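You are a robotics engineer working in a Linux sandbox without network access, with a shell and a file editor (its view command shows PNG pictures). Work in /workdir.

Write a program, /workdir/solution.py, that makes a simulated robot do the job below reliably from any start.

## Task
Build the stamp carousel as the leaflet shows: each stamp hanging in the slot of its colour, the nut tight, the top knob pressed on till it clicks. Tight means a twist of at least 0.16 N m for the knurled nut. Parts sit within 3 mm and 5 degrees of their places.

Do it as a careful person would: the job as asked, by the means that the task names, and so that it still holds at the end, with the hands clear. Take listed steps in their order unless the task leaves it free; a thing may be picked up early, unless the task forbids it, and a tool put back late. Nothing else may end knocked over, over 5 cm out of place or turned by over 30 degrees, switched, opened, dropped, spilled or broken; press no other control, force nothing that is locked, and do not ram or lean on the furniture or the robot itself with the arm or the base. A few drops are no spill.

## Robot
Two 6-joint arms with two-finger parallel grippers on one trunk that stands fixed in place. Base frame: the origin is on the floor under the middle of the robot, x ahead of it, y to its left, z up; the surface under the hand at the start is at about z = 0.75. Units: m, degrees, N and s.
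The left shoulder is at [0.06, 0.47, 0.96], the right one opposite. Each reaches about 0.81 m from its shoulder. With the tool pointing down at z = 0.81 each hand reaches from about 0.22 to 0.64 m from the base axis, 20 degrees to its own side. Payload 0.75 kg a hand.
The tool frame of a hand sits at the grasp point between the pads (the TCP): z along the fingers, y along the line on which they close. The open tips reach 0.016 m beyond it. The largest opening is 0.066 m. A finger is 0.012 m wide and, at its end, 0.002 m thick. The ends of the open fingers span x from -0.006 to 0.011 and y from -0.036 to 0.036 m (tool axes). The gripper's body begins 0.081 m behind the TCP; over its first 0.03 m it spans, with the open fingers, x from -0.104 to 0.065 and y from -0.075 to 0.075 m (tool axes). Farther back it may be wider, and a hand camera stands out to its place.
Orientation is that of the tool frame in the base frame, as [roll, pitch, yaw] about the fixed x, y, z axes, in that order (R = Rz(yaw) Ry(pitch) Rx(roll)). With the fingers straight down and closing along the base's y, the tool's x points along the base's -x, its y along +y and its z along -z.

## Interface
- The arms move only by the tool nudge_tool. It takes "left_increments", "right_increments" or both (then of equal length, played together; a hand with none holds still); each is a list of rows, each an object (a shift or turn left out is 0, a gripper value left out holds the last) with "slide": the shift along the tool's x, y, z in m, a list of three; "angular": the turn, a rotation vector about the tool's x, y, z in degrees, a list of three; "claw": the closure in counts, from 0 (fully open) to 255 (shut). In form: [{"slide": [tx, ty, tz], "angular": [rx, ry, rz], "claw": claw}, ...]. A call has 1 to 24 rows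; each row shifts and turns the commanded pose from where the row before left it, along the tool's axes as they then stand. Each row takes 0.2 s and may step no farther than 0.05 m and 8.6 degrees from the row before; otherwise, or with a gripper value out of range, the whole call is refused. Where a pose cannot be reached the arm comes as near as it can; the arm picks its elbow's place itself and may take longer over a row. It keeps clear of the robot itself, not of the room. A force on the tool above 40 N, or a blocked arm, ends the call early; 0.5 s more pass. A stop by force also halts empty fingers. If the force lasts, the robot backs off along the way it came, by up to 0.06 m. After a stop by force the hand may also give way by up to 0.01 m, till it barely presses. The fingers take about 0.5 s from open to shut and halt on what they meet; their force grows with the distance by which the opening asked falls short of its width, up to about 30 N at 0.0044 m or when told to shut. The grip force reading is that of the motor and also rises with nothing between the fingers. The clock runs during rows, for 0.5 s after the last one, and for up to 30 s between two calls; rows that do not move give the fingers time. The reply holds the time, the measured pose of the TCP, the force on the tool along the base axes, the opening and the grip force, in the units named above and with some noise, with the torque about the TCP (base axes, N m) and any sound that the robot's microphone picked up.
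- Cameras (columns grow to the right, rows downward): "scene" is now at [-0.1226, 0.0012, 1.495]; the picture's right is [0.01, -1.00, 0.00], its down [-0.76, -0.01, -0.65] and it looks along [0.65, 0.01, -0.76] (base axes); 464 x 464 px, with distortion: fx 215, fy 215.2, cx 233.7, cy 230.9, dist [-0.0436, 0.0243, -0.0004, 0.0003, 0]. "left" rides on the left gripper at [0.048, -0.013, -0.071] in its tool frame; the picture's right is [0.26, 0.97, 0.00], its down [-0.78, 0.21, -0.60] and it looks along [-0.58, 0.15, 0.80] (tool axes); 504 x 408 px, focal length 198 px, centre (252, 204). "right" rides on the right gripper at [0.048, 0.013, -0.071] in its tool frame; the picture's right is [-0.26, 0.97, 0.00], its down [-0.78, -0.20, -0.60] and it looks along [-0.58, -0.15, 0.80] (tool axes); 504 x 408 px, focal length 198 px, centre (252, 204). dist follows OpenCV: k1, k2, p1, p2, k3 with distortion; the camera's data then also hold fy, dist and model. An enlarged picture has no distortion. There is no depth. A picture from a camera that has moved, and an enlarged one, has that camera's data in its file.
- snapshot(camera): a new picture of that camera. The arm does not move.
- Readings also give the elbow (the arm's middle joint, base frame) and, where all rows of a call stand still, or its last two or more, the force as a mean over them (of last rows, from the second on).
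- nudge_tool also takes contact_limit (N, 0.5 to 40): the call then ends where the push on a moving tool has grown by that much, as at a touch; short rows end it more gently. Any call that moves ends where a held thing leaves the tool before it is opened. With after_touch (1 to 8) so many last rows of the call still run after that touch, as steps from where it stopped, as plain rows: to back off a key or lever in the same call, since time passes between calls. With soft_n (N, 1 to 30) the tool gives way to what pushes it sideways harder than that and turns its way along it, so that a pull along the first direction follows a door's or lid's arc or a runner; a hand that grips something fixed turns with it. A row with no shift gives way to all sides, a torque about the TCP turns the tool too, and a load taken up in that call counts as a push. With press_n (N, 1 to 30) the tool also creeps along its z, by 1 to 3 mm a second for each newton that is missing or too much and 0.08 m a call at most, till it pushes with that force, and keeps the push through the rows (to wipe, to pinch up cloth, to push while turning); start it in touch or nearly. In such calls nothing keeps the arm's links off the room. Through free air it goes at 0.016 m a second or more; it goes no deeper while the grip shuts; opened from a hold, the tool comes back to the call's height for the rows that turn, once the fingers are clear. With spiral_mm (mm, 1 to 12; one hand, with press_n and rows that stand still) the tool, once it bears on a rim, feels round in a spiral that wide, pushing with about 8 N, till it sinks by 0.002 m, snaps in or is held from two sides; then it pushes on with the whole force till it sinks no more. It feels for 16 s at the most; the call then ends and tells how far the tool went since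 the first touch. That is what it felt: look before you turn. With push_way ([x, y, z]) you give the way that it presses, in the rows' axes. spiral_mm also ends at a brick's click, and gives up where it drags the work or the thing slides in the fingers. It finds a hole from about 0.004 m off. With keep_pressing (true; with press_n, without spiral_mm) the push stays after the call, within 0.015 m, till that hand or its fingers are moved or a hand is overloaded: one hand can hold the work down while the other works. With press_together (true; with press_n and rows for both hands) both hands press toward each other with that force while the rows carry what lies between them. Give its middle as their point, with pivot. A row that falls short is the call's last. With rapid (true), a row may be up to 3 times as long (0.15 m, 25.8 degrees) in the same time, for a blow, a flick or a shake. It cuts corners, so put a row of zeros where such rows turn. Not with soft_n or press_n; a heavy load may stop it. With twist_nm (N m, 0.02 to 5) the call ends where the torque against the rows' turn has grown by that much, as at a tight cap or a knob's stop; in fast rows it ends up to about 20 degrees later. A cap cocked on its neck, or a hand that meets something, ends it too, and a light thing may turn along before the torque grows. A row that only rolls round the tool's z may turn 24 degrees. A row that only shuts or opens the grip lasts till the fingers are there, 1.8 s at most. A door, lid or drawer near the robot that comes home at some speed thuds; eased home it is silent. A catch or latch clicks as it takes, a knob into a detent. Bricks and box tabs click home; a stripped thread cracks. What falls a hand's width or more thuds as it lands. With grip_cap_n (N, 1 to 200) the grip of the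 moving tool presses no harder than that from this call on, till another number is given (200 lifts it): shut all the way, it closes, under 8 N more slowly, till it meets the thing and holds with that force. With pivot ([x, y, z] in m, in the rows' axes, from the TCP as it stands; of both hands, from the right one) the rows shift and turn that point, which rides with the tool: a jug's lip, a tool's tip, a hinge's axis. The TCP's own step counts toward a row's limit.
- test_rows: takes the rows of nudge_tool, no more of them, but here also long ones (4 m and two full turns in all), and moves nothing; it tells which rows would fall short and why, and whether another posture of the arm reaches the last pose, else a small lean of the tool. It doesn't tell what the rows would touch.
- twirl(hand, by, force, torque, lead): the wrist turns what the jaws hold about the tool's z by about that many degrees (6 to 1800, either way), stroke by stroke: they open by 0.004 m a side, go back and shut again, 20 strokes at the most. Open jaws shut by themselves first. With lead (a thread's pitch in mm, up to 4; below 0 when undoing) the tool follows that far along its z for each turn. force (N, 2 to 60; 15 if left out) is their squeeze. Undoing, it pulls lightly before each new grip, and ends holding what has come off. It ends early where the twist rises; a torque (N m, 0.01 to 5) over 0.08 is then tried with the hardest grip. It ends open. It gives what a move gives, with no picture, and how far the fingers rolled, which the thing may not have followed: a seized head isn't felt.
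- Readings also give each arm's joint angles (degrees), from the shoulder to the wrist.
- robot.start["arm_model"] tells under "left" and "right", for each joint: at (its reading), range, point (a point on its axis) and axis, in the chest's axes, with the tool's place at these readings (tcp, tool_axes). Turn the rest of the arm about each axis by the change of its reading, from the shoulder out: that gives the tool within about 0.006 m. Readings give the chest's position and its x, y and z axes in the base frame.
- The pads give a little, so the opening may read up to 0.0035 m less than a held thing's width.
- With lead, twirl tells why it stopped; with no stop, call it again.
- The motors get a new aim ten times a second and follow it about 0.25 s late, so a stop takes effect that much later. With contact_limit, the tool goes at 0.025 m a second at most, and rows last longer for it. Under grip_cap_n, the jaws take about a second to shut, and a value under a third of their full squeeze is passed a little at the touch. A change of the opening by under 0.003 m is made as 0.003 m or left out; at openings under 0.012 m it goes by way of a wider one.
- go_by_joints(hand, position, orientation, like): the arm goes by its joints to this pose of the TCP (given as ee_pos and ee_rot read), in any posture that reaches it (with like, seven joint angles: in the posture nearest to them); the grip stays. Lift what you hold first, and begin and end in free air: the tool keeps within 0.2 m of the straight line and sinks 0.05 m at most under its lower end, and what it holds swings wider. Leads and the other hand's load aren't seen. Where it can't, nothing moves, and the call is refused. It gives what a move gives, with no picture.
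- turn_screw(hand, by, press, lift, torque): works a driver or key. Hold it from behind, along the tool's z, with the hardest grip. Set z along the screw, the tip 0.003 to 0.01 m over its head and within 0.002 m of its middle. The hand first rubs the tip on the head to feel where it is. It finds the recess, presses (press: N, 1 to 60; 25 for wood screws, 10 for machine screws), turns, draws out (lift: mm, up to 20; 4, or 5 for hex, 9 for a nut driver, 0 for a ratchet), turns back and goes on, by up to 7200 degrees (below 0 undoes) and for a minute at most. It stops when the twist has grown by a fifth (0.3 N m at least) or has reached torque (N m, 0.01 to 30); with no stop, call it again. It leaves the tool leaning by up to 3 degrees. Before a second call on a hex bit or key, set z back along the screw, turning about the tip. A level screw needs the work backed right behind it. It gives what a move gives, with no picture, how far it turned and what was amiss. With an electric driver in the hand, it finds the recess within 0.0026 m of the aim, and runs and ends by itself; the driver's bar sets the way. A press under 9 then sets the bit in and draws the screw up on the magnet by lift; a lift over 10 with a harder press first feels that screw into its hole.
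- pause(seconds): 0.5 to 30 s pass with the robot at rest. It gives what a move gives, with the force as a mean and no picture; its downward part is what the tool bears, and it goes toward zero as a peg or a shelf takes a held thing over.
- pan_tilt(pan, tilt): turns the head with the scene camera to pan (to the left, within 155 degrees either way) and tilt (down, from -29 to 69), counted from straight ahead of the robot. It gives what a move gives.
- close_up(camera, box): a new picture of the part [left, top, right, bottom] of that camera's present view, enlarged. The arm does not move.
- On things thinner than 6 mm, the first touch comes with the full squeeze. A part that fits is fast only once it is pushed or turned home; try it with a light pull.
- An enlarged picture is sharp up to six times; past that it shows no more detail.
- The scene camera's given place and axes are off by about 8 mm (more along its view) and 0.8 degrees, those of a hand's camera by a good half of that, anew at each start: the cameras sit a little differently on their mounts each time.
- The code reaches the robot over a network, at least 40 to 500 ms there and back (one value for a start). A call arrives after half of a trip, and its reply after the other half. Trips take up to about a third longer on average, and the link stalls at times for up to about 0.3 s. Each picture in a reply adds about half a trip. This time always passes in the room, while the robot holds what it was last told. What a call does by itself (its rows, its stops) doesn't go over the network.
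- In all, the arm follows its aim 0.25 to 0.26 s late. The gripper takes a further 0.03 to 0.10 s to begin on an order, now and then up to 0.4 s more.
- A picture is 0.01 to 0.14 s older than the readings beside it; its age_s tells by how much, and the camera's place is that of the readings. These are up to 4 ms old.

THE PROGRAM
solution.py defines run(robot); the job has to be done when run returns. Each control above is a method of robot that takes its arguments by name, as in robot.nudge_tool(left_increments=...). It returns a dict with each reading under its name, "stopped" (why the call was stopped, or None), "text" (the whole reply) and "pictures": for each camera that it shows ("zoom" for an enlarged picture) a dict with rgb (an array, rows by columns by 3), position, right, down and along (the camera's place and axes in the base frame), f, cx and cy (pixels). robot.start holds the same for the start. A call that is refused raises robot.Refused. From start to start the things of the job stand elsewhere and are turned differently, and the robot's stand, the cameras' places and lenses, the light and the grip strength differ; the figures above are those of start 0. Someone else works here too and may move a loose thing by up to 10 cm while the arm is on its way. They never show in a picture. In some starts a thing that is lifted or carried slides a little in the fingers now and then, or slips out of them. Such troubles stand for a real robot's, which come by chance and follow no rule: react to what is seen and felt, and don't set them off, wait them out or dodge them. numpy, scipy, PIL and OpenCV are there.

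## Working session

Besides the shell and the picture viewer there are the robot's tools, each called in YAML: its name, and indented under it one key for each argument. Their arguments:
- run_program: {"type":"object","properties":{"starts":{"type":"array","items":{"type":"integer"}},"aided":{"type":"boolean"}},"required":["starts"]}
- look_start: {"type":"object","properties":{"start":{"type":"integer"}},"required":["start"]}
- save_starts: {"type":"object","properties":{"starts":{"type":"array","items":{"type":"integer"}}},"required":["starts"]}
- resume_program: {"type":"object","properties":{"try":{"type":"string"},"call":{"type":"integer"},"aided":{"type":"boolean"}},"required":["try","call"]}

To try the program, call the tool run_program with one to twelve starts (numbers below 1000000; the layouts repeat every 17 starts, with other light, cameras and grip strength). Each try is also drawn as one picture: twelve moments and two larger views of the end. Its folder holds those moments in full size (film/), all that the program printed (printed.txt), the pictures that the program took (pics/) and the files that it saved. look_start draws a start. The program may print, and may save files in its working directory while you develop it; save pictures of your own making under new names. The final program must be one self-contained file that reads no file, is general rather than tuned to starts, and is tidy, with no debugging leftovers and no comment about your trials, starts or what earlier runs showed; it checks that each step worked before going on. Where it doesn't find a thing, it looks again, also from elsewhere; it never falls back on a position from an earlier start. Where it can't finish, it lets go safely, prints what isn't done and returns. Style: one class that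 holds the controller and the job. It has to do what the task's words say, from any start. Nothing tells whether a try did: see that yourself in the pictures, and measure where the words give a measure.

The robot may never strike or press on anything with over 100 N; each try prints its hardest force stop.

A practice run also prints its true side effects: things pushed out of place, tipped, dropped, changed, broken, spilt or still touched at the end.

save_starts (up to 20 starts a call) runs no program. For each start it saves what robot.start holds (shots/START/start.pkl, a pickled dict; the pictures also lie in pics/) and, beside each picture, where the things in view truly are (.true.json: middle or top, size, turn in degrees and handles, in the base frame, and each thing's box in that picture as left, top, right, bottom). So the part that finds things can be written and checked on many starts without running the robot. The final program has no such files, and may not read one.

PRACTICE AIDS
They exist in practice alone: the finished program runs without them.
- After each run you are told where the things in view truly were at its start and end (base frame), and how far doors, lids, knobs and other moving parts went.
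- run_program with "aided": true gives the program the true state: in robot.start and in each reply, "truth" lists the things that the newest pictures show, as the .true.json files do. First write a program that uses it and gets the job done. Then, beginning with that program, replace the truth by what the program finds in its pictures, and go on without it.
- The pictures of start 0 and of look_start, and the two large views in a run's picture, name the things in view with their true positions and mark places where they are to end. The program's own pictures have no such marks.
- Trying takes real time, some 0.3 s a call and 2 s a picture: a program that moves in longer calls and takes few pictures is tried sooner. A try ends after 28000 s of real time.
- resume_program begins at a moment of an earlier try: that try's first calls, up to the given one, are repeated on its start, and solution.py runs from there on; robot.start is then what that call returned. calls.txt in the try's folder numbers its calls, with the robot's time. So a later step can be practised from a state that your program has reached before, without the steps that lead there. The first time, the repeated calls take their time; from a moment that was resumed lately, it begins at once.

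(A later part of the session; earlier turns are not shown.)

```bash
cd /workdir; cat dev/src/50_survey*
```

```text
    # ------------------------------------------------------------------ finding the parts

    def overview(self, rows=(-0.45, -0.18, 0.09, 0.36, 0.6)):
        """Enlarged pictures of the desk from the scene camera, with the hands out of the way."""
        for arm in self.arms:
            self.park(arm)
        return [self.look(self.head, np.array([0.43, y, self.DESK + 0.03]), 0.17) for y in rows]

    def seeing(self, views, thing, count=8):
        """The sharpest of the views that have the thing's middle in sight."""
        middle = self.middle(thing)
        return sorted((view for view in views if self.in_sight(view, middle[None])[0]),
                      key=lambda view: np.linalg.norm(middle - view.position) / view.f)[:count]

    def find_disc(self, views, kind, low, high):
        """The likeliest places of a disc in a rectangle of the desk, the best first."""
        discs = []
        for place in self.sweep(views, self.make_thing(kind + " rim", UP * self.TRAY), low, high, 10, 2.5 * MM):
            near = self.seeing(views, place)
            if near:
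                disc = self.search(near, self.make_thing(kind, place.position), 4 * MM, yaws=np.arange(0, 60, 2) * DEG)
                discs.append(self.fit(near, disc, (3, 3, 2), (0, 0, 3)))
        return sorted(discs, key=lambda disc: -disc.quality)

    def slot_point(self, disc, slot, radius):
        """The point on a disc's top that lies radius mm from its middle, on the line of this slot."""
        angle = slot * np.pi / 3
        return disc.position + disc.rotation @ np.array([radius * np.cos(angle), radius * np.sin(angle), self.PLATE]) * MM

    def viewpoint(self, arm, point, tilt=0, turn=0, distance=0.1, room=0.03):
        """A pose from which the hand's camera sees the point, clear of the parts and as close to the wish as can be."""
        points, cylinders = self.carried(arm), self.obstacles()
        for ease in (1, 0.8, 0.6, 0.4, 0.2, 0):
            pose = self.within_reach(arm, self.pose(arm, point, self.bare(tilt * ease, distance), turn), 0)
            while self.clearance([pose], points, cylinders, self.RIM) < room:
                pose.point[2] += 0.01
                pose = self.within_reach(arm, pose, 0)
            if self.comfortable(arm, pose):
                break
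        return pose

    def find_landmarks(self, views):
        """Finds the stamps, the discs and the foot in the scene camera's pictures."""
        low, high = np.array([0.18, -0.6]), np.array([0.7, 0.72])
        places = self.sweep(views, self.make_thing("stamp", UP * (self.TRAY - MM)), low, high, 18)
        stamps = [self.fit(self.seeing(views, place), place, (3, 3, 1)) for place in places]
        for number, stamp in enumerate(sorted(stamps, key=lambda stamp: -stamp.quality - stamp.score / 2)[:12]):
            stamp.name = f"stamp {number}"
            self.things[stamp.name] = stamp
        for kind in self.DISCS:
            self.things[kind] = self.find_disc(views, kind, low, high)[0]
        self.things["foot"] = self.sweep(views, self.make_thing("foot", UP * self.DESK), low, high, 1)[0]
        self.back = self.things["foot"].position[0] + 0.07

    def calibrate(self):
        """Shows each hand's camera the landmarks with the wrist turned and tilted in many ways."""
        self.survey = self.overview()
        self.find_landmarks(self.survey)
        marks = self.make_marks(self.survey)
        sightings = [self.sighting(mark.view, mark, mark.position, MM) for mark in marks]
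        tour = [(0, 0, 0.15), (15, 0, 0.11), (5, 35, 0.12), (0, 75, 0.12), (30, 35, 0.12), (38, 0, 0.12),
                (30, -35, 0.12), (0, -70, 0.12), (-12, 0, 0.12)]
        for arm in self.arms:
            spots = np.array(sorted((mark.position for mark in marks), key=lambda p: np.linalg.norm(p - arm.shoulder)))
            stops = [(spots[:12].mean(axis=0), *wish) for wish in tour]
            stops += [(spots[:2].mean(axis=0), 0, 0, 0.1), (spots[9:12].mean(axis=0), 30, 0, 0.09)]
            for number, (point, *wish) in enumerate(stops):
                self.travel(arm, self.viewpoint(arm, point, *wish, room=0.04), margin=0.03)
                self.survey.append(self.look(arm))
                sightings += self.sight_marks(self.survey[-1], marks, 0.04 if number else 0.08)
                self.adjust(sightings, marks, (8, 3))
                self.survey.append(self.look(arm, point, 0.1))
            self.park(arm)
        for _ in range(3):
            for view in self.survey:
                self.place_camera(view)
            sightings = [found for view in self.survey for found in self.sight_marks(view, marks)]
            self.adjust(sightings, marks)
            self.level_marks(marks, sightings)
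        self.check_calibration(sightings)
        self.name_parts(marks)
        self.find_trays()

    def check_calibration(self, sightings):
        for eye in (*self.arms, self.head):
            if sum(sighting.view.eye is eye and sighting.miss < MM for sighting in sightings) < 15:
                raise RuntimeError(f"the {eye.name} camera does not see the landmarks where the others do")

    def level_marks(self, marks, sightings):
        """Ties each well seen stamp to the surface that it stands on."""
        for mark in marks:
            if mark.kind == "cap" and sum(sighting.mark is mark for sighting in sightings) > 5:
                base = mark.position[2] - 52 * MM
                level = min((self.DESK, self.TRAY), key=lambda z: abs(z - base))
                if abs(level - base) < 1.8 * MM:
                    mark.level, mark.play = level + 52 * MM, 0.15 * MM

    def shade(self, views, thing):
        """The logarithm of a thing's colour against white, from the views with the least glare on it."""
        shades = []
        for view in views:
            colour = self.colour_at(view, self.paint(thing)[self.visible(view, thing, self.paint(thing))])
            if colour is not None and thing.kind == "stamp" and thing.rotation[2, 2] > 0.7:
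                label = np.vstack([self.circle(radius * MM, 52 * MM)[0] for radius in (2, 3, 4, 6)])
                white = self.colour_at(view, thing.position + label @ thing.rotation.T, 85)
                shades += [np.log((colour + 5) / (white + 5))] if white is not None else []
            elif colour is not None:
                shades.append(np.log((colour + 5) / self.WHITE))
        return np.percentile(shades, 25, axis=0) if shades else np.full(3, np.nan)

    def unlike(self, shades, names):
        """How far shades are from the colours of these names; a change of brightness counts less than one of hue."""
        gap = shades - np.log(np.array([self.COLOURS[name] for name in names]) / 100)
        return np.nan_to_num(np.linalg.norm(gap - 0.5 * gap.mean(axis=-1, keepdims=True), axis=-1), nan=0.6)

    def name_slots(self, views, disc):
        """Turns the disc by whole slots, so that its first slot is that of its first colour."""
        model = self.DISCS[disc.kind]
        shades = np.array([self.shade(views, self.make_thing("dot", self.slot_point(disc, slot, model.ring), disc.name))
                           for slot in range(6)])
        seen, costs = ~np.isnan(shades[:, 0]), []
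        if seen.sum() < 3:
            return
        for first in range(6):
            colours = np.roll(model.colours, first)[seen]
            light = np.median(shades[seen] - np.log([self.COLOURS[colour] for colour in colours]) + np.log(100), axis=0)
            costs.append(np.minimum(self.unlike(shades[seen] - light, colours), 0.6).sum() + 0.2 * (first > 0))
        disc.rotation = disc.rotation @ self.spin(UP * np.argmin(costs) * np.pi / 3)

    def name_parts(self, marks):
        """Gives the stamps and the slots their colours, and all landmarks their calibrated places."""
        caps, stamps = [mark for mark in marks if mark.kind == "cap"], []
        for cap in caps:
            stamps.append(self.things.pop(cap.name))
            stamps[-1].position = cap.position - UP * self.shapes["stamp"].height
        for view in self.survey:
            view.things = stamps
        colours = [colour for model in self.DISCS.values() for colour in model.colours]
        shades = np.array([self.shade([view for view in self.seeing(self.survey, stamp, 18)
                                       if self.match(view, stamp) > 0.3], stamp) for stamp in stamps])
        for row, column in zip(*linear_sum_assignment(self.unlike(shades[:, None], colours) ** 2)):
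            stamps[row].name = colours[column]
            self.things[colours[column]] = stamps[row]
        scene = [view for view in self.survey if view.eye is self.head]
        for name in (*self.DISCS, "foot"):
            thing = self.things[name]
            thing.position[2] = self.TRAY if name in self.DISCS else self.DESK
            thing = self.search(self.seeing(scene, thing), thing, 0.04)
            views = self.seeing(self.survey, thing)
            self.things[name] = self.fit(views, thing, (2, 2, 0.2), (0, 0, 3 * (name in self.DISCS)))
            if name in self.DISCS:
                self.name_slots(views, self.things[name])
        for name in (*colours, *self.DISCS):
            if self.fit(self.seeing(self.survey, self.things[name]), self.things[name]).quality < 0.45:
                self.things[name].place = "lost"

    def find_trays(self):
        """Finds the tray under the stamps, which has two pegs, and the one under the discs."""
        scene = [view for view in self.survey if view.eye is self.head]
        for kinds in (("stamp",), self.DISCS):
            middle = np.median([thing.position for thing in self.things.values() if thing.kind in kinds], axis=0)
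            tray = self.make_thing("tray", np.r_[middle[:2], self.DESK])
            tray = self.search(self.seeing(scene, tray, 3), tray, 0.08, 2 * MM, np.arange(-20, 21) * DEG)
            views = self.seeing(self.survey, tray, 40)[::2]
            tray = self.search(views, tray, 0.01, yaws=np.arange(-2, 2.1, 0.5) * DEG)
            tray = self.fit(views, tray, (3, 3, 0), (0, 0, 2), (1.2, 0.7))
            if tray.quality > 0.6:
                self.trays.append(tray)
                pegs = tray.position + self.PEGS @ tray.rotation.T
                self.pegs += [(x, y, 3 * MM, self.RIM + MM) for x, y, _ in pegs if "stamp" in kinds]

    def kind_of(self, name):
        return name if name in self.PARTS else "stamp"

    def stances(self, name, spot, level, leans, step):
        """The part resting at a spot with each of these leans, toward bearings that are step degrees apart."""
        return [self.resting(self.kind_of(name), spot, level, lean * DEG, yaw * DEG, name)
                for lean in leans for yaw in (range(0, 360, step) if lean % 180 else [0])]

    def mismatch(self, views, thing):
        """What a wrong colour takes off the quality of a thing's fit."""
        return 0.3 * self.unlike(self.shade(views, thing), [thing.name])[0] if thing.name in self.COLOURS else 0

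    def candidates(self, views, name, low, high, leans=(0,)):
        """Where in a rectangle of the desk the views show this part, the likeliest place first."""
        if name in self.DISCS:
            places = self.find_disc(views, name, low, high)
        else:
            others = [thing for thing in self.things.values() if thing.name != name and thing.place != "lost"]
            levels = [(self.DESK + self.TRAY) / 2] if any(leans) else [self.DESK, self.TRAY]
            step = 15 if self.shapes[self.kind_of(name)].height > 0.03 else 60
            places = [place for level in levels for model in self.stances(name, (0, 0), level, leans, step)
                      for place in self.sweep(views, model, low, high, 16, 2 * MM, others)]
            places.sort(key=lambda place: self.mismatch(self.seeing(views, place, 3), place) - place.score)
            places = [self.fit(self.seeing(views, place), place, (2, 2, 0.3 + 2 * any(leans)), [6 * any(leans)] * 3)
                      for place in places[:16]]
        merits = [place.quality - self.mismatch(self.seeing(views, place), place) for place in places]
        ranked = []
        for index in np.argsort(merits)[::-1]:
            middle = self.middle(places[index])
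            if merits[index] > 0.15 and all(np.linalg.norm(middle - self.middle(other)) > 0.015 for other in ranked):
                ranked.append(places[index])
        return ranked

    def close_look(self, eye, thing, spare=8 * MM):
        return self.look(eye, thing.position + self.skin(thing.kind) @ thing.rotation.T, spare)

    def yaws(self, thing, span=30):
        """The turns about the vertical that a search for this thing has to try."""
        return np.arange(-span, span, 2) * DEG if thing.kind in self.DISCS else (0,)

    def confirm(self, views, thing, radius=7 * MM, tilt=0.0):
        """The thing as the views show it close to where it is expected, or None."""
        guess = self.search(views, thing, radius, yaws=self.yaws(thing))
        found = self.fit(views, guess, (3, 3, 1), (tilt, tilt, 3 if thing.kind in self.DISCS else tilt))
        return found if found.quality > 0.45 else None

    def nearer(self, point):
        return min(self.arms, key=lambda arm: np.linalg.norm(point - arm.shoulder))

    def explained(self, views, thing):
        """How many more of the thing's edge points lie right on an edge of the pictures than chance would put there."""
        sightings = filter(None, (self.edges(view, thing, 0.6 * MM) for view in views))
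        return sum((strength * np.exp(-(offset / (0.25 * MM)) ** 2) - 0.3).sum() for _, offset, strength, _ in sightings)

    def likeliest(self, views, fits):
        """The first of the fits, unless another one explains the pictures clearly better."""
        scores = [self.explained(views, fit) for fit in fits]
        return fits[np.argmax(scores) if max(scores) > 1.15 * scores[0] + 4 else 0]

    def recognise(self, views, guess):
        """The part as it stands, leans or lies near the guess."""
        def best_of(trials):
            fits = [self.fit(views, trial, (3, 3, 3), (8, 8, 8), (3, 2, 1.2, 0.7, 0.6)) for trial in trials]
            return max(map(self.better_end_up, fits),
                       key=lambda fit: self.explained(views, fit) * (1 + 0.05 * self.is_upright(fit)))

        level, leans = (self.DESK + self.TRAY) / 2, (0, *self.FALLEN.get(guess.kind, ()))
        stances = [guess] + self.stances(guess.name, self.middle(guess)[:2], level, leans, 30)
        stances = [self.search(views, stance, 0.012, 1.5 * MM) for stance in stances]
        found = best_of(sorted(stances, key=lambda stance: -stance.score)[:16])
        if guess.kind in ("nut", "knob") or found.quality < 0.65:
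            middle = self.middle(found)
            stances = self.stances(guess.name, middle[:2], level, range(0, 181, 20), 20)
            found = best_of([found] + [self.moved(stance, middle - self.middle(stance)) for stance in stances])
        found = best_of([found])
        if self.is_upright(found):
            found.rotation = np.eye(3)
            found = self.fit(views, found, (2, 2, 2))
        return found

    def flipped(self, thing):
        return Record(**{**vars(thing), "position": 2 * self.middle(thing) - thing.position,
                         "rotation": thing.rotation * [1, -1, -1]})

    def better_end_up(self, thing):
        """Counts the upper end as the top of a part whose two ends are alike."""
        return self.flipped(thing) if thing.kind in self.REVERSIBLE and thing.rotation[2, 2] < 0 else thing

    def true_colour(self, views, stamp):
        """The colour that a loose stamp was taken for, unless it clearly has that of another loose one."""
        names = [name for name, thing in self.things.items()
                 if name == stamp.name or thing.kind == "stamp" and thing.place != "slot"]
        costs = self.unlike(self.shade(views, stamp), names)
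        costs[names.index(stamp.name)] -= 0.35 if stamp.rotation[2, 2] > 0.7 else 0.6
        return names[costs.argmin()]

    def inspect(self, guess, again=True):
        """Looks at a place from two sides. Returns the part as it is there, or None."""
        arm, views = self.nearer(guess.position), []
        self.open_to(arm, self.OPENING)
        for turn, tilt in ((40, 0), (-20, 15)):
            self.travel(arm, self.viewpoint(arm, self.middle(guess), tilt, turn, 0.09))
            views.append(self.close_look(arm, guess, 0.016))
        found = self.confirm(views, guess, tilt=3) if guess.kind in self.DISCS else self.recognise(views, guess)
        if found is None or found.quality < 0.45:
            return None
        found.place = "desk"
        if again and np.linalg.norm(self.middle(found) - self.middle(guess)) > 0.012:
            return self.inspect(found, False)
        if guess.kind in self.DISCS:
            self.name_slots(views, found)
        elif guess.kind == "stamp":
            found.name = self.true_colour(views, found)
        if found.quality - self.mismatch(views, found) < 0.45:
            return None
        self.things[found.name] = found
        return found if found.name == guess.name else None

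    @staticmethod
    def is_upright(thing):
        return thing.rotation[2, 2] > np.cos(8 * DEG)

    def scan(self, low, high):
        """Pictures of a rectangle of the desk, from the scene camera and then from the nearer hand."""
        for arm in self.arms:
            self.park(arm)
        counts = np.ceil((high - low) / 0.2).astype(int)
        spots = [np.r_[low + (np.array(cell) + 0.5) * (high - low) / counts, self.TRAY + 0.01] for cell in np.ndindex(*counts)]
        views = [self.look(self.head, spot, 0.11) for spot in spots]
        for spot in sorted(spots, key=lambda spot: spot[1]):
            arm = self.nearer(spot)
            self.travel(arm, self.viewpoint(arm, spot, 0, 0, 0.16), margin=0.03)
            views.append(self.look(arm, spot, 0.11))
        return views

    def find(self, name):
        """Looks for a lost part where it last was, then around there, then all over the desk."""
        last, foot = self.things[name], self.things["foot"].position
        front, back = np.array([foot[0] - 0.26, -0.7]), np.array([foot[0] + 0.24, 0.7])
        if last.position[2] < self.ABOVE_PARTS - 0.02 and self.inspect(last):
            return
        for reach in (0.15, 0.35, 1.4):
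            low, high = np.maximum(last.position[:2] - reach, front), np.minimum(last.position[:2] + reach, back)
            views = self.scan(low, high)
            for leans in filter(None, [(0,), self.FALLEN.get(last.kind)]):
                if any(map(self.inspect, self.candidates(views, name, low, high, leans)[:3])):
                    return
        raise RuntimeError(f"the {name} is nowhere to be seen")

    def find_small_parts(self):
        """Looks for the sleeves, the washer, the nut and the knob around the stamps."""
        stamps = np.array([thing.position[:2] for thing in self.things.values() if thing.kind == "stamp"])
        self.stock = np.r_[stamps.mean(axis=0), self.TRAY]
        views = [view for view in self.survey if view.eye is self.head]
        views += [view for view in self.survey if view.eye is self.right][::4]
        for name in ("long sleeve", "short sleeve", "washer", "nut", "knob"):
            places = self.candidates(views, name, stamps.min(axis=0) - [0.12, 0.24], stamps.max(axis=0) + 0.1)
            if not any(map(self.inspect, places[:3])):
                self.things[name] = self.make_thing(name, self.stock, place="lost")
```

```bash
cd /workdir; cat dev/src/60_handle*
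```

```text
    # ------------------------------------------------------------------ taking and setting down

    def grip(self, kind, tilt):
        """The hold in which the part's axis is so many degrees off the tool's."""
        depth, up = self.GRIPS[kind][1] * MM, self.bare(tilt).up
        pad = np.array([2.5 * MM, 0, self.TIPS * MM - depth / 2])
        lowest = ((np.array([[-5, 0, self.TIPS], [9, 0, self.TIPS]]) * MM - pad) @ up).min()
        top = lowest + depth if abs(tilt) < 45 else depth / 2
        return Record(point=pad + up * (top - self.shapes[kind].height), up=up)

    def tilted(self, hold, tilt):
        """The hold's point with the tool at this tilt, however the part then leans."""
        return Record(point=hold.point, up=self.bare(tilt).up)

    def tilt_for(self, arm, kind, point, least=0, turn=0):
        """The least tilt at which the arm can hold a part at this point."""
        tilt = least
        while tilt < 59 and self.stretch(arm, self.pose(arm, point, self.grip(kind, tilt), turn)) > self.STRETCH:
            tilt += 1
        return tilt

    def grasp_room(self, arm, thing, pose):
        """How far the hand stays from the other parts and the trays as it comes down and shuts."""
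        width, cylinders = self.GRIPS[thing.kind][0] * MM, self.obstacles(thing.name)
        points = self.hull(arm, width + self.PLAY)
        return min(self.clearance([pose, self.shifted(pose, UP * 0.04)], points, cylinders),
                   self.clearance([pose], self.hull(arm, width + self.PLAY / 3), cylinders),
                   self.clearance([pose], points[points[:, 2] < -0.045], cylinders[:0], self.TRAY + 2 * MM))

    def hindrance(self, arm, thing, pose):
        """What speaks against a grasp: too little room, and that one like it has failed."""
        angles = [np.linalg.norm(self.angle_of(pose.rotation @ rotation.T))
                  for name, rotation in self.failed_grasps if name == thing.name]
        return (max(8 - self.grasp_room(arm, thing, pose) / MM, 0) / 3) ** 2 + sum(
            max(5 - angle / (9 * DEG), 0) for angle in angles)

    @staticmethod
    def cheapest(options, extra):
        """The option with the least cost, counting an extra that is worked out only where it matters, or None."""
        least, best = np.inf, None
        for option in sorted(options, key=lambda option: option.cost):
            if option.cost > least - 0.05:
                break
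            total = option.cost + extra(option)
            if total < least:
                least, best = total, option
        return best

    def roughness(self, view, spots):
        """How much the picture changes from one of a grid of spots to the next; zero where they are out of sight."""
        image = cv2.remap(cv2.GaussianBlur(view.rgb.astype(np.float32), (0, 0), 1.2),
                          self.project(view, spots).astype(np.float32), None, cv2.INTER_LINEAR,
                          borderMode=cv2.BORDER_REPLICATE)
        image = np.log(cv2.GaussianBlur(image, (0, 0), 1) + 10)
        return np.linalg.norm([cv2.Sobel(image, cv2.CV_32F, k, 1 - k) / 8 for k in (0, 1)], axis=(0, 3))

    def best_grasp(self, arm, thing, least):
        """The turn, the tilt of no less than least, and the pose that give the fingers most room at an upright part."""
        options = []
        for turn in range(-90, 91, 15):
            tilt = self.tilt_for(arm, thing.kind, thing.position + UP * 0.03, least, turn)
            options.append(Record(turn=turn, tilt=tilt, cost=abs(turn) / 90 + tilt / 12,
                                  pose=self.pose(arm, thing.position, self.grip(thing.kind, tilt), turn)))
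        return self.cheapest(options, lambda option: np.inf if option.turn and not self.comfortable(arm, option.pose)
                             else self.hindrance(arm, thing, option.pose))

    def lose(self, thing):
        thing.place = "lost"
        raise RuntimeError(f"the {thing.name} is not where it was")

    def pick(self, arm, name, tilt, lift=0.02):
        """Looks at an upright part from above and takes it, at no less than this tilt."""
        thing = self.things[name]
        width, depth = np.array(self.GRIPS[thing.kind]) * MM
        best = self.best_grasp(arm, thing, tilt)
        self.open_to(arm, width + self.PLAY)
        self.travel(arm, self.within_reach(arm, self.shifted(best.pose, UP * (depth + 0.03))))
        view = self.close_look(arm, thing, 0.02 if thing.kind in ("washer", "nut", "knob") else 8 * MM)
        thing = self.things[name] = self.confirm([view], thing) or self.lose(thing)
        if thing.kind == "stamp":
            self.check_colour(view, thing)
            thing.position, thing.rotation = self.shoulder_of(thing) - UP * self.SHOULDER * MM, np.eye(3)
        elif thing.kind in ("nut", "knob"):
            other = self.recognise([view], thing)
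            if other.rotation[2, 2] < np.cos(15 * DEG) and self.explained([view], other) > self.explained([view], thing) + 20:
                self.lose(thing)
        self.failed_grasps.append((name, best.pose.rotation))
        self.grasp(arm, thing, self.pose(arm, thing.position, self.grip(thing.kind, best.tilt), best.turn), lift)
        self.failed_grasps.pop()

    def check_colour(self, view, stamp):
        """Makes sure that a stamp has the colour it was taken for; if not, it trades names with the one that has."""
        name, true = stamp.name, self.true_colour([view], stamp)
        if true != name and stamp.place != "slot":
            self.things[name], self.things[true] = self.things[true], stamp
            self.things[name].name, stamp.name = name, true
            raise RuntimeError(f"the stamp that was taken for {name} is {true}")

    def grips(self, arm, thing):
        return -6 * MM < arm.width - self.GRIPS[thing.kind][0] * MM < 2 * MM

    def hold_on(self, arm, thing):
        """How the thing sits in fingers that have just shut on it."""
        position, rotation = self.tool(arm)
        return Record(thing=thing, point=(thing.position - position) @ rotation * [1, 0, 1],
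                      rotation=rotation.T @ thing.rotation, up=thing.rotation[:, 2] @ rotation)

    def grasp(self, arm, thing, pose, lift=0.02):
        """Lowers the open hand to the pose, shuts it on the thing, lifts it and measures how it sits."""
        width, depth = np.array(self.GRIPS[thing.kind]) * MM
        above = self.shifted(pose, UP * (depth + 4 * MM))
        self.move(arm, above, tolerance=(1.5, 3))
        self.move(arm, pose, pace=5 * MM)
        if self.miss(arm, pose)[2] > -5 * MM:
            self.settle(arm, pose, (0.9, 1.5))
        if self.miss(arm, pose)[2] > -3 * MM:
            self.open_to(arm, 0)
        if not self.grips(arm, thing):
            self.open_to(arm, width + self.PLAY)
            self.move(arm, above)
            raise RuntimeError(f"the fingers do not get hold of the {thing.name}")
        thing.place, arm.held = "hand", self.hold_on(arm, thing)
        self.move(arm, self.shifted(self.present(arm, arm.held.point), UP * lift), pace=5 * MM)
        self.measure_hold(arm, needed=False)

    def measure_hold(self, arm, needed=True):
        """Checks that the hand holds its part, and finds how the part sits in the fingers."""
        held, thing = arm.held, arm.held.thing
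        if not self.grips(arm, thing):
            raise RuntimeError(f"the {thing.name} is not in the hand")
        view = self.close_look(arm, thing)
        position, rotation = view.tool
        level = rotation @ np.array([self.cross(np.eye(3)[1], held.up), [0, 1, 0], held.up]).T
        trials = []
        for drop, lean in product((0, -3, 3, 6, 10), (0, 6, -6, 12, -12, 18, -18, 24, -24)):
            guess, top = self.moved(thing, -UP * drop * MM), 2 * (self.middle(thing) - thing.position)
            swing = self.spin(level[:, 1] * lean * DEG)
            guess.position, guess.rotation = guess.position + top - swing @ top, swing @ guess.rotation
            guess = self.search([view], guess, 3 * MM if trials else MM, yaws=self.yaws(thing, 14))
            trials.append(self.fit([view], guess, (3, 2, 3), (1, 4, 3 * (thing.kind in self.DISCS)),
                                   (2, 1.2, 0.7, 0.5, 0.5), level))
            if trials[0].quality > 0.66:
                break
        found = self.likeliest([view], trials)
        if found.quality > 0.35:
            thing.position, thing.rotation = found.position, found.rotation
            held.point, held.rotation = (found.position - position) @ rotation, rotation.T @ found.rotation
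            held.up = held.rotation[:, 2]
        elif needed:
            raise RuntimeError(f"the {thing.name} does not sit right in the hand")
        return found

    def release(self, arm, place, rise):
        """Stops pressing, opens the fingers and lifts the hand by rise."""
        thing, local = arm.held.thing, arm.held.point
        self.follow(arm, [self.present(arm, local)], rest=1)
        thing.place, arm.held = place, None
        self.open_to(arm, self.GRIPS[thing.kind][0] * MM + self.PLAY)
        self.move(arm, self.within_reach(arm, self.shifted(self.present(arm, local), UP * rise)), pace=0.01)

    def put_down(self, arm, spot, tilt=None):
        """Sets the held part down at a spot: upright, or as it leans with the tool at this tilt."""
        thing = arm.held.thing

        def lowered(height):
            pose = self.pose(arm, spot, arm.held if tilt is None else self.tilted(arm.held, tilt))
            return self.shifted(pose, UP * (height - spot[2] - ((self.carried(arm) - pose.local) @ pose.rotation[2]).min()))

        self.travel(arm, lowered(self.RIM + 0.006))
        self.measure_hold(arm, needed=False)
        self.move(arm, lowered(spot[2] - 1.5 * MM), pace=4 * MM)
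        self.release(arm, "desk" if tilt is None else "lost", self.GRIPS[thing.kind][1] * MM + 0.02)
        if tilt is None:
            thing.position[2], thing.rotation = spot[2], self.upright(thing.rotation)

    def upright(self, rotation):
        return self.spin(UP * np.arctan2(rotation[1, 0], rotation[0, 0]))

    def free_spot(self, thing, side, uses):
        """A flat, empty spot in front of the foot, about side to the left, for the thing and for these arms and tilts."""
        def hindrance(option):
            total = 0
            for arm, tilt in uses:
                tilt = self.tilt_for(arm, thing.kind, option.spot + UP * 0.03, tilt) if tilt >= 0 else tilt
                pose = self.pose(arm, option.spot, self.grip(thing.kind, tilt))
                total += max(0.012 - self.grasp_room(arm, thing, pose), 0) / MM + 20 * (self.stretch(arm, pose) > self.STRETCH)
            return total

        for arm in self.arms:
            self.park(arm)
        foot, step, radius = self.things["foot"].position, 2 * MM, self.shapes[thing.kind].radius
        centre = np.array([foot[0] - 0.05, side, self.DESK + 2 * MM])
        spots = centre + self.grid(0.19, step)
        size = 2 * int((radius + 0.014) / step) + 1
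        rough = cv2.dilate(self.roughness(self.look(self.head, centre, 0.2), spots),
                           cv2.getStructuringElement(cv2.MORPH_ELLIPSE, (size, size)))
        spots, rough = spots[::6, ::6].reshape(-1, 3), rough[::6, ::6].ravel()
        spots[:, 2] = self.level_at(spots)
        crowded = self.gaps(spots, self.obstacles(thing.name)).min(axis=1) < radius + 0.015
        outside = (np.abs(spots[:, 0] - centre[0]) > 0.11) | (np.abs(spots[:, 1] - foot[1] + 0.07) > 0.5)
        cost = rough / 0.04 + 100 * (crowded | outside) + np.abs(spots[:, 1] - side) / 0.4
        cost += 5 * (np.hypot(*(spots - foot)[:, :2].T) < 0.12 + radius)
        for arm, tilt in uses:
            reach, wrist = np.hypot(*(spots - arm.shoulder)[:, :2].T), self.HAND * np.sin(tilt * DEG)
            cost += np.maximum(reach - (0.57 if tilt >= 0 else 0.52 + wrist), 0) / (0.05 if tilt >= 0 else 0.02)
            cost += np.maximum(self.FOLDED + wrist - reach, 0) / 0.01
        return self.cheapest([Record(cost=cost[k], spot=spots[k]) for k in np.argsort(cost)[:300]], hindrance).spot

    def fallen_grasps(self, arm, thing):
        """Ways to take a part that leans or lies, each with the tool's tilt at which it is then set down.

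        If that cannot bring it upright, it is laid on its side in line with the arm.
        """
        axis, points = thing.rotation[:, 2], self.hull(arm, self.GRIPS[thing.kind][0] * MM + self.PLAY)
        lean, floor = np.degrees(np.arccos(np.clip(axis[2], -1, 1))), self.level_at(self.middle(thing)) + 1.5 * MM
        facing = np.angle(complex(*axis[:2]) / complex(*(thing.position - arm.shoulder)[:2]), deg=True)
        sides = [(1, facing), (-1, facing - np.copysign(180, facing))] if lean < 170 else product((1, -1), range(-60, 91, 30))
        for (sign, turn), tilt in product(sides, range(-35, 46, 5)):
            skew = tilt + sign * lean
            ending = np.clip(skew, -35, 45 + 280 * self.shapes[thing.kind].height)
            cost = abs(skew - 10) + abs(turn) / 10 + min(abs(skew - ending), 16) + 10 * (arm is not self.nearer(thing.position))
            endings = [ending]
            if abs(skew - ending) > 16:
                endings, cost = [np.clip(skew - np.copysign(90, skew), -35, 45), -35 if skew > 0 else 45], cost + 20
            pose = self.pose(arm, thing.position, self.tilted(self.grip(thing.kind, skew), tilt), turn)
            rise = max(floor - pose.point[2] - ((points - pose.local) @ pose.rotation[2]).min(), 0)
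            for aside in (0, 3, -3, 6, -6, 9, -9) if abs(turn) < 160 and rise < 5 * MM else ():
                yield Record(arm=arm, thing=thing, endings=endings, cost=cost / 10 + (aside / 5) ** 2,
                             pose=self.shifted(pose, UP * rise + pose.rotation[:, 1] * aside * MM))

    def stand_up(self, name):
        """Takes a part that leans or lies and sets it down upright, or else so that this can be done next."""
        thing = self.things[name]
        ends = [thing, self.flipped(thing)] if thing.kind in self.REVERSIBLE else [thing]
        best = self.cheapest([option for arm, end in product(self.arms, ends) for option in self.fallen_grasps(arm, end)],
                             lambda option: self.hindrance(option.arm, thing, option.pose)
                             if self.comfortable(option.arm, option.pose) else np.inf)
        if best is None:
            raise RuntimeError(f"the {name} lies out of reach")
        arm = best.arm
        spot = self.free_spot(thing, 0.6 * arm.shoulder[1], [(arm, int(tilt)) for tilt in best.endings])
        self.failed_grasps.append((name, best.pose.rotation))
        self.open_to(arm, self.GRIPS[thing.kind][0] * MM + self.PLAY)
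        self.travel(arm, self.within_reach(arm, self.shifted(best.pose, UP * 0.045)))
        found = self.things[name] = self.confirm([self.close_look(arm, thing)], best.thing, tilt=3) or self.lose(thing)
        self.grasp(arm, found, self.shifted(best.pose, (self.middle(found) - self.middle(thing)) * [1, 1, 0]))
        self.failed_grasps.pop()
        self.put_down(arm, spot, best.endings[0])

    def ready(self, name):
        """Makes sure that a loose part's place is known and that it stands upright."""
        for _ in range(5):
            if self.things[name].place == "lost":
                self.find(name)
            if self.is_upright(self.things[name]):
                return
            self.stand_up(name)
        raise RuntimeError(f"the {name} does not stay upright")

    def is_easy(self, arm, thing, least):
        """Whether this arm can well take a thing from where it stands, at a tilt of no less than least."""
        best = self.best_grasp(arm, thing, least)
        return best.tilt <= max(least, self.EASY_TILT) and self.grasp_room(arm, thing, best.pose) > 2 * MM

    def shift_aside(self, name, taker, tilt):
        """Moves a part to a free spot, where the taker can get it at this tilt."""
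        self.ready(name)
        thing = self.things[name]
        giver = taker if self.is_easy(taker, thing, 0) else self.nearer(thing.position)
        carry = self.best_grasp(giver, thing, 0).tilt
        side = 0.5 * taker.shoulder[1] if giver is taker else min(self.things["foot"].position[1] / 2, 0.04)
        spot = self.free_spot(thing, side, [(giver, carry), (taker, tilt)])
        self.pick(giver, name, self.tilt_for(giver, thing.kind, spot + UP * 0.03, carry))
        self.put_down(giver, spot)

    def fetch(self, arm, name, tilt):
        """Gets a part into this hand, at no less than this tilt, if need be by way of a spot on the desk."""
        self.ready(name)
        if not self.is_easy(arm, self.things[name], tilt):
            self.shift_aside(name, arm, tilt)
        self.pick(arm, name, tilt)
```

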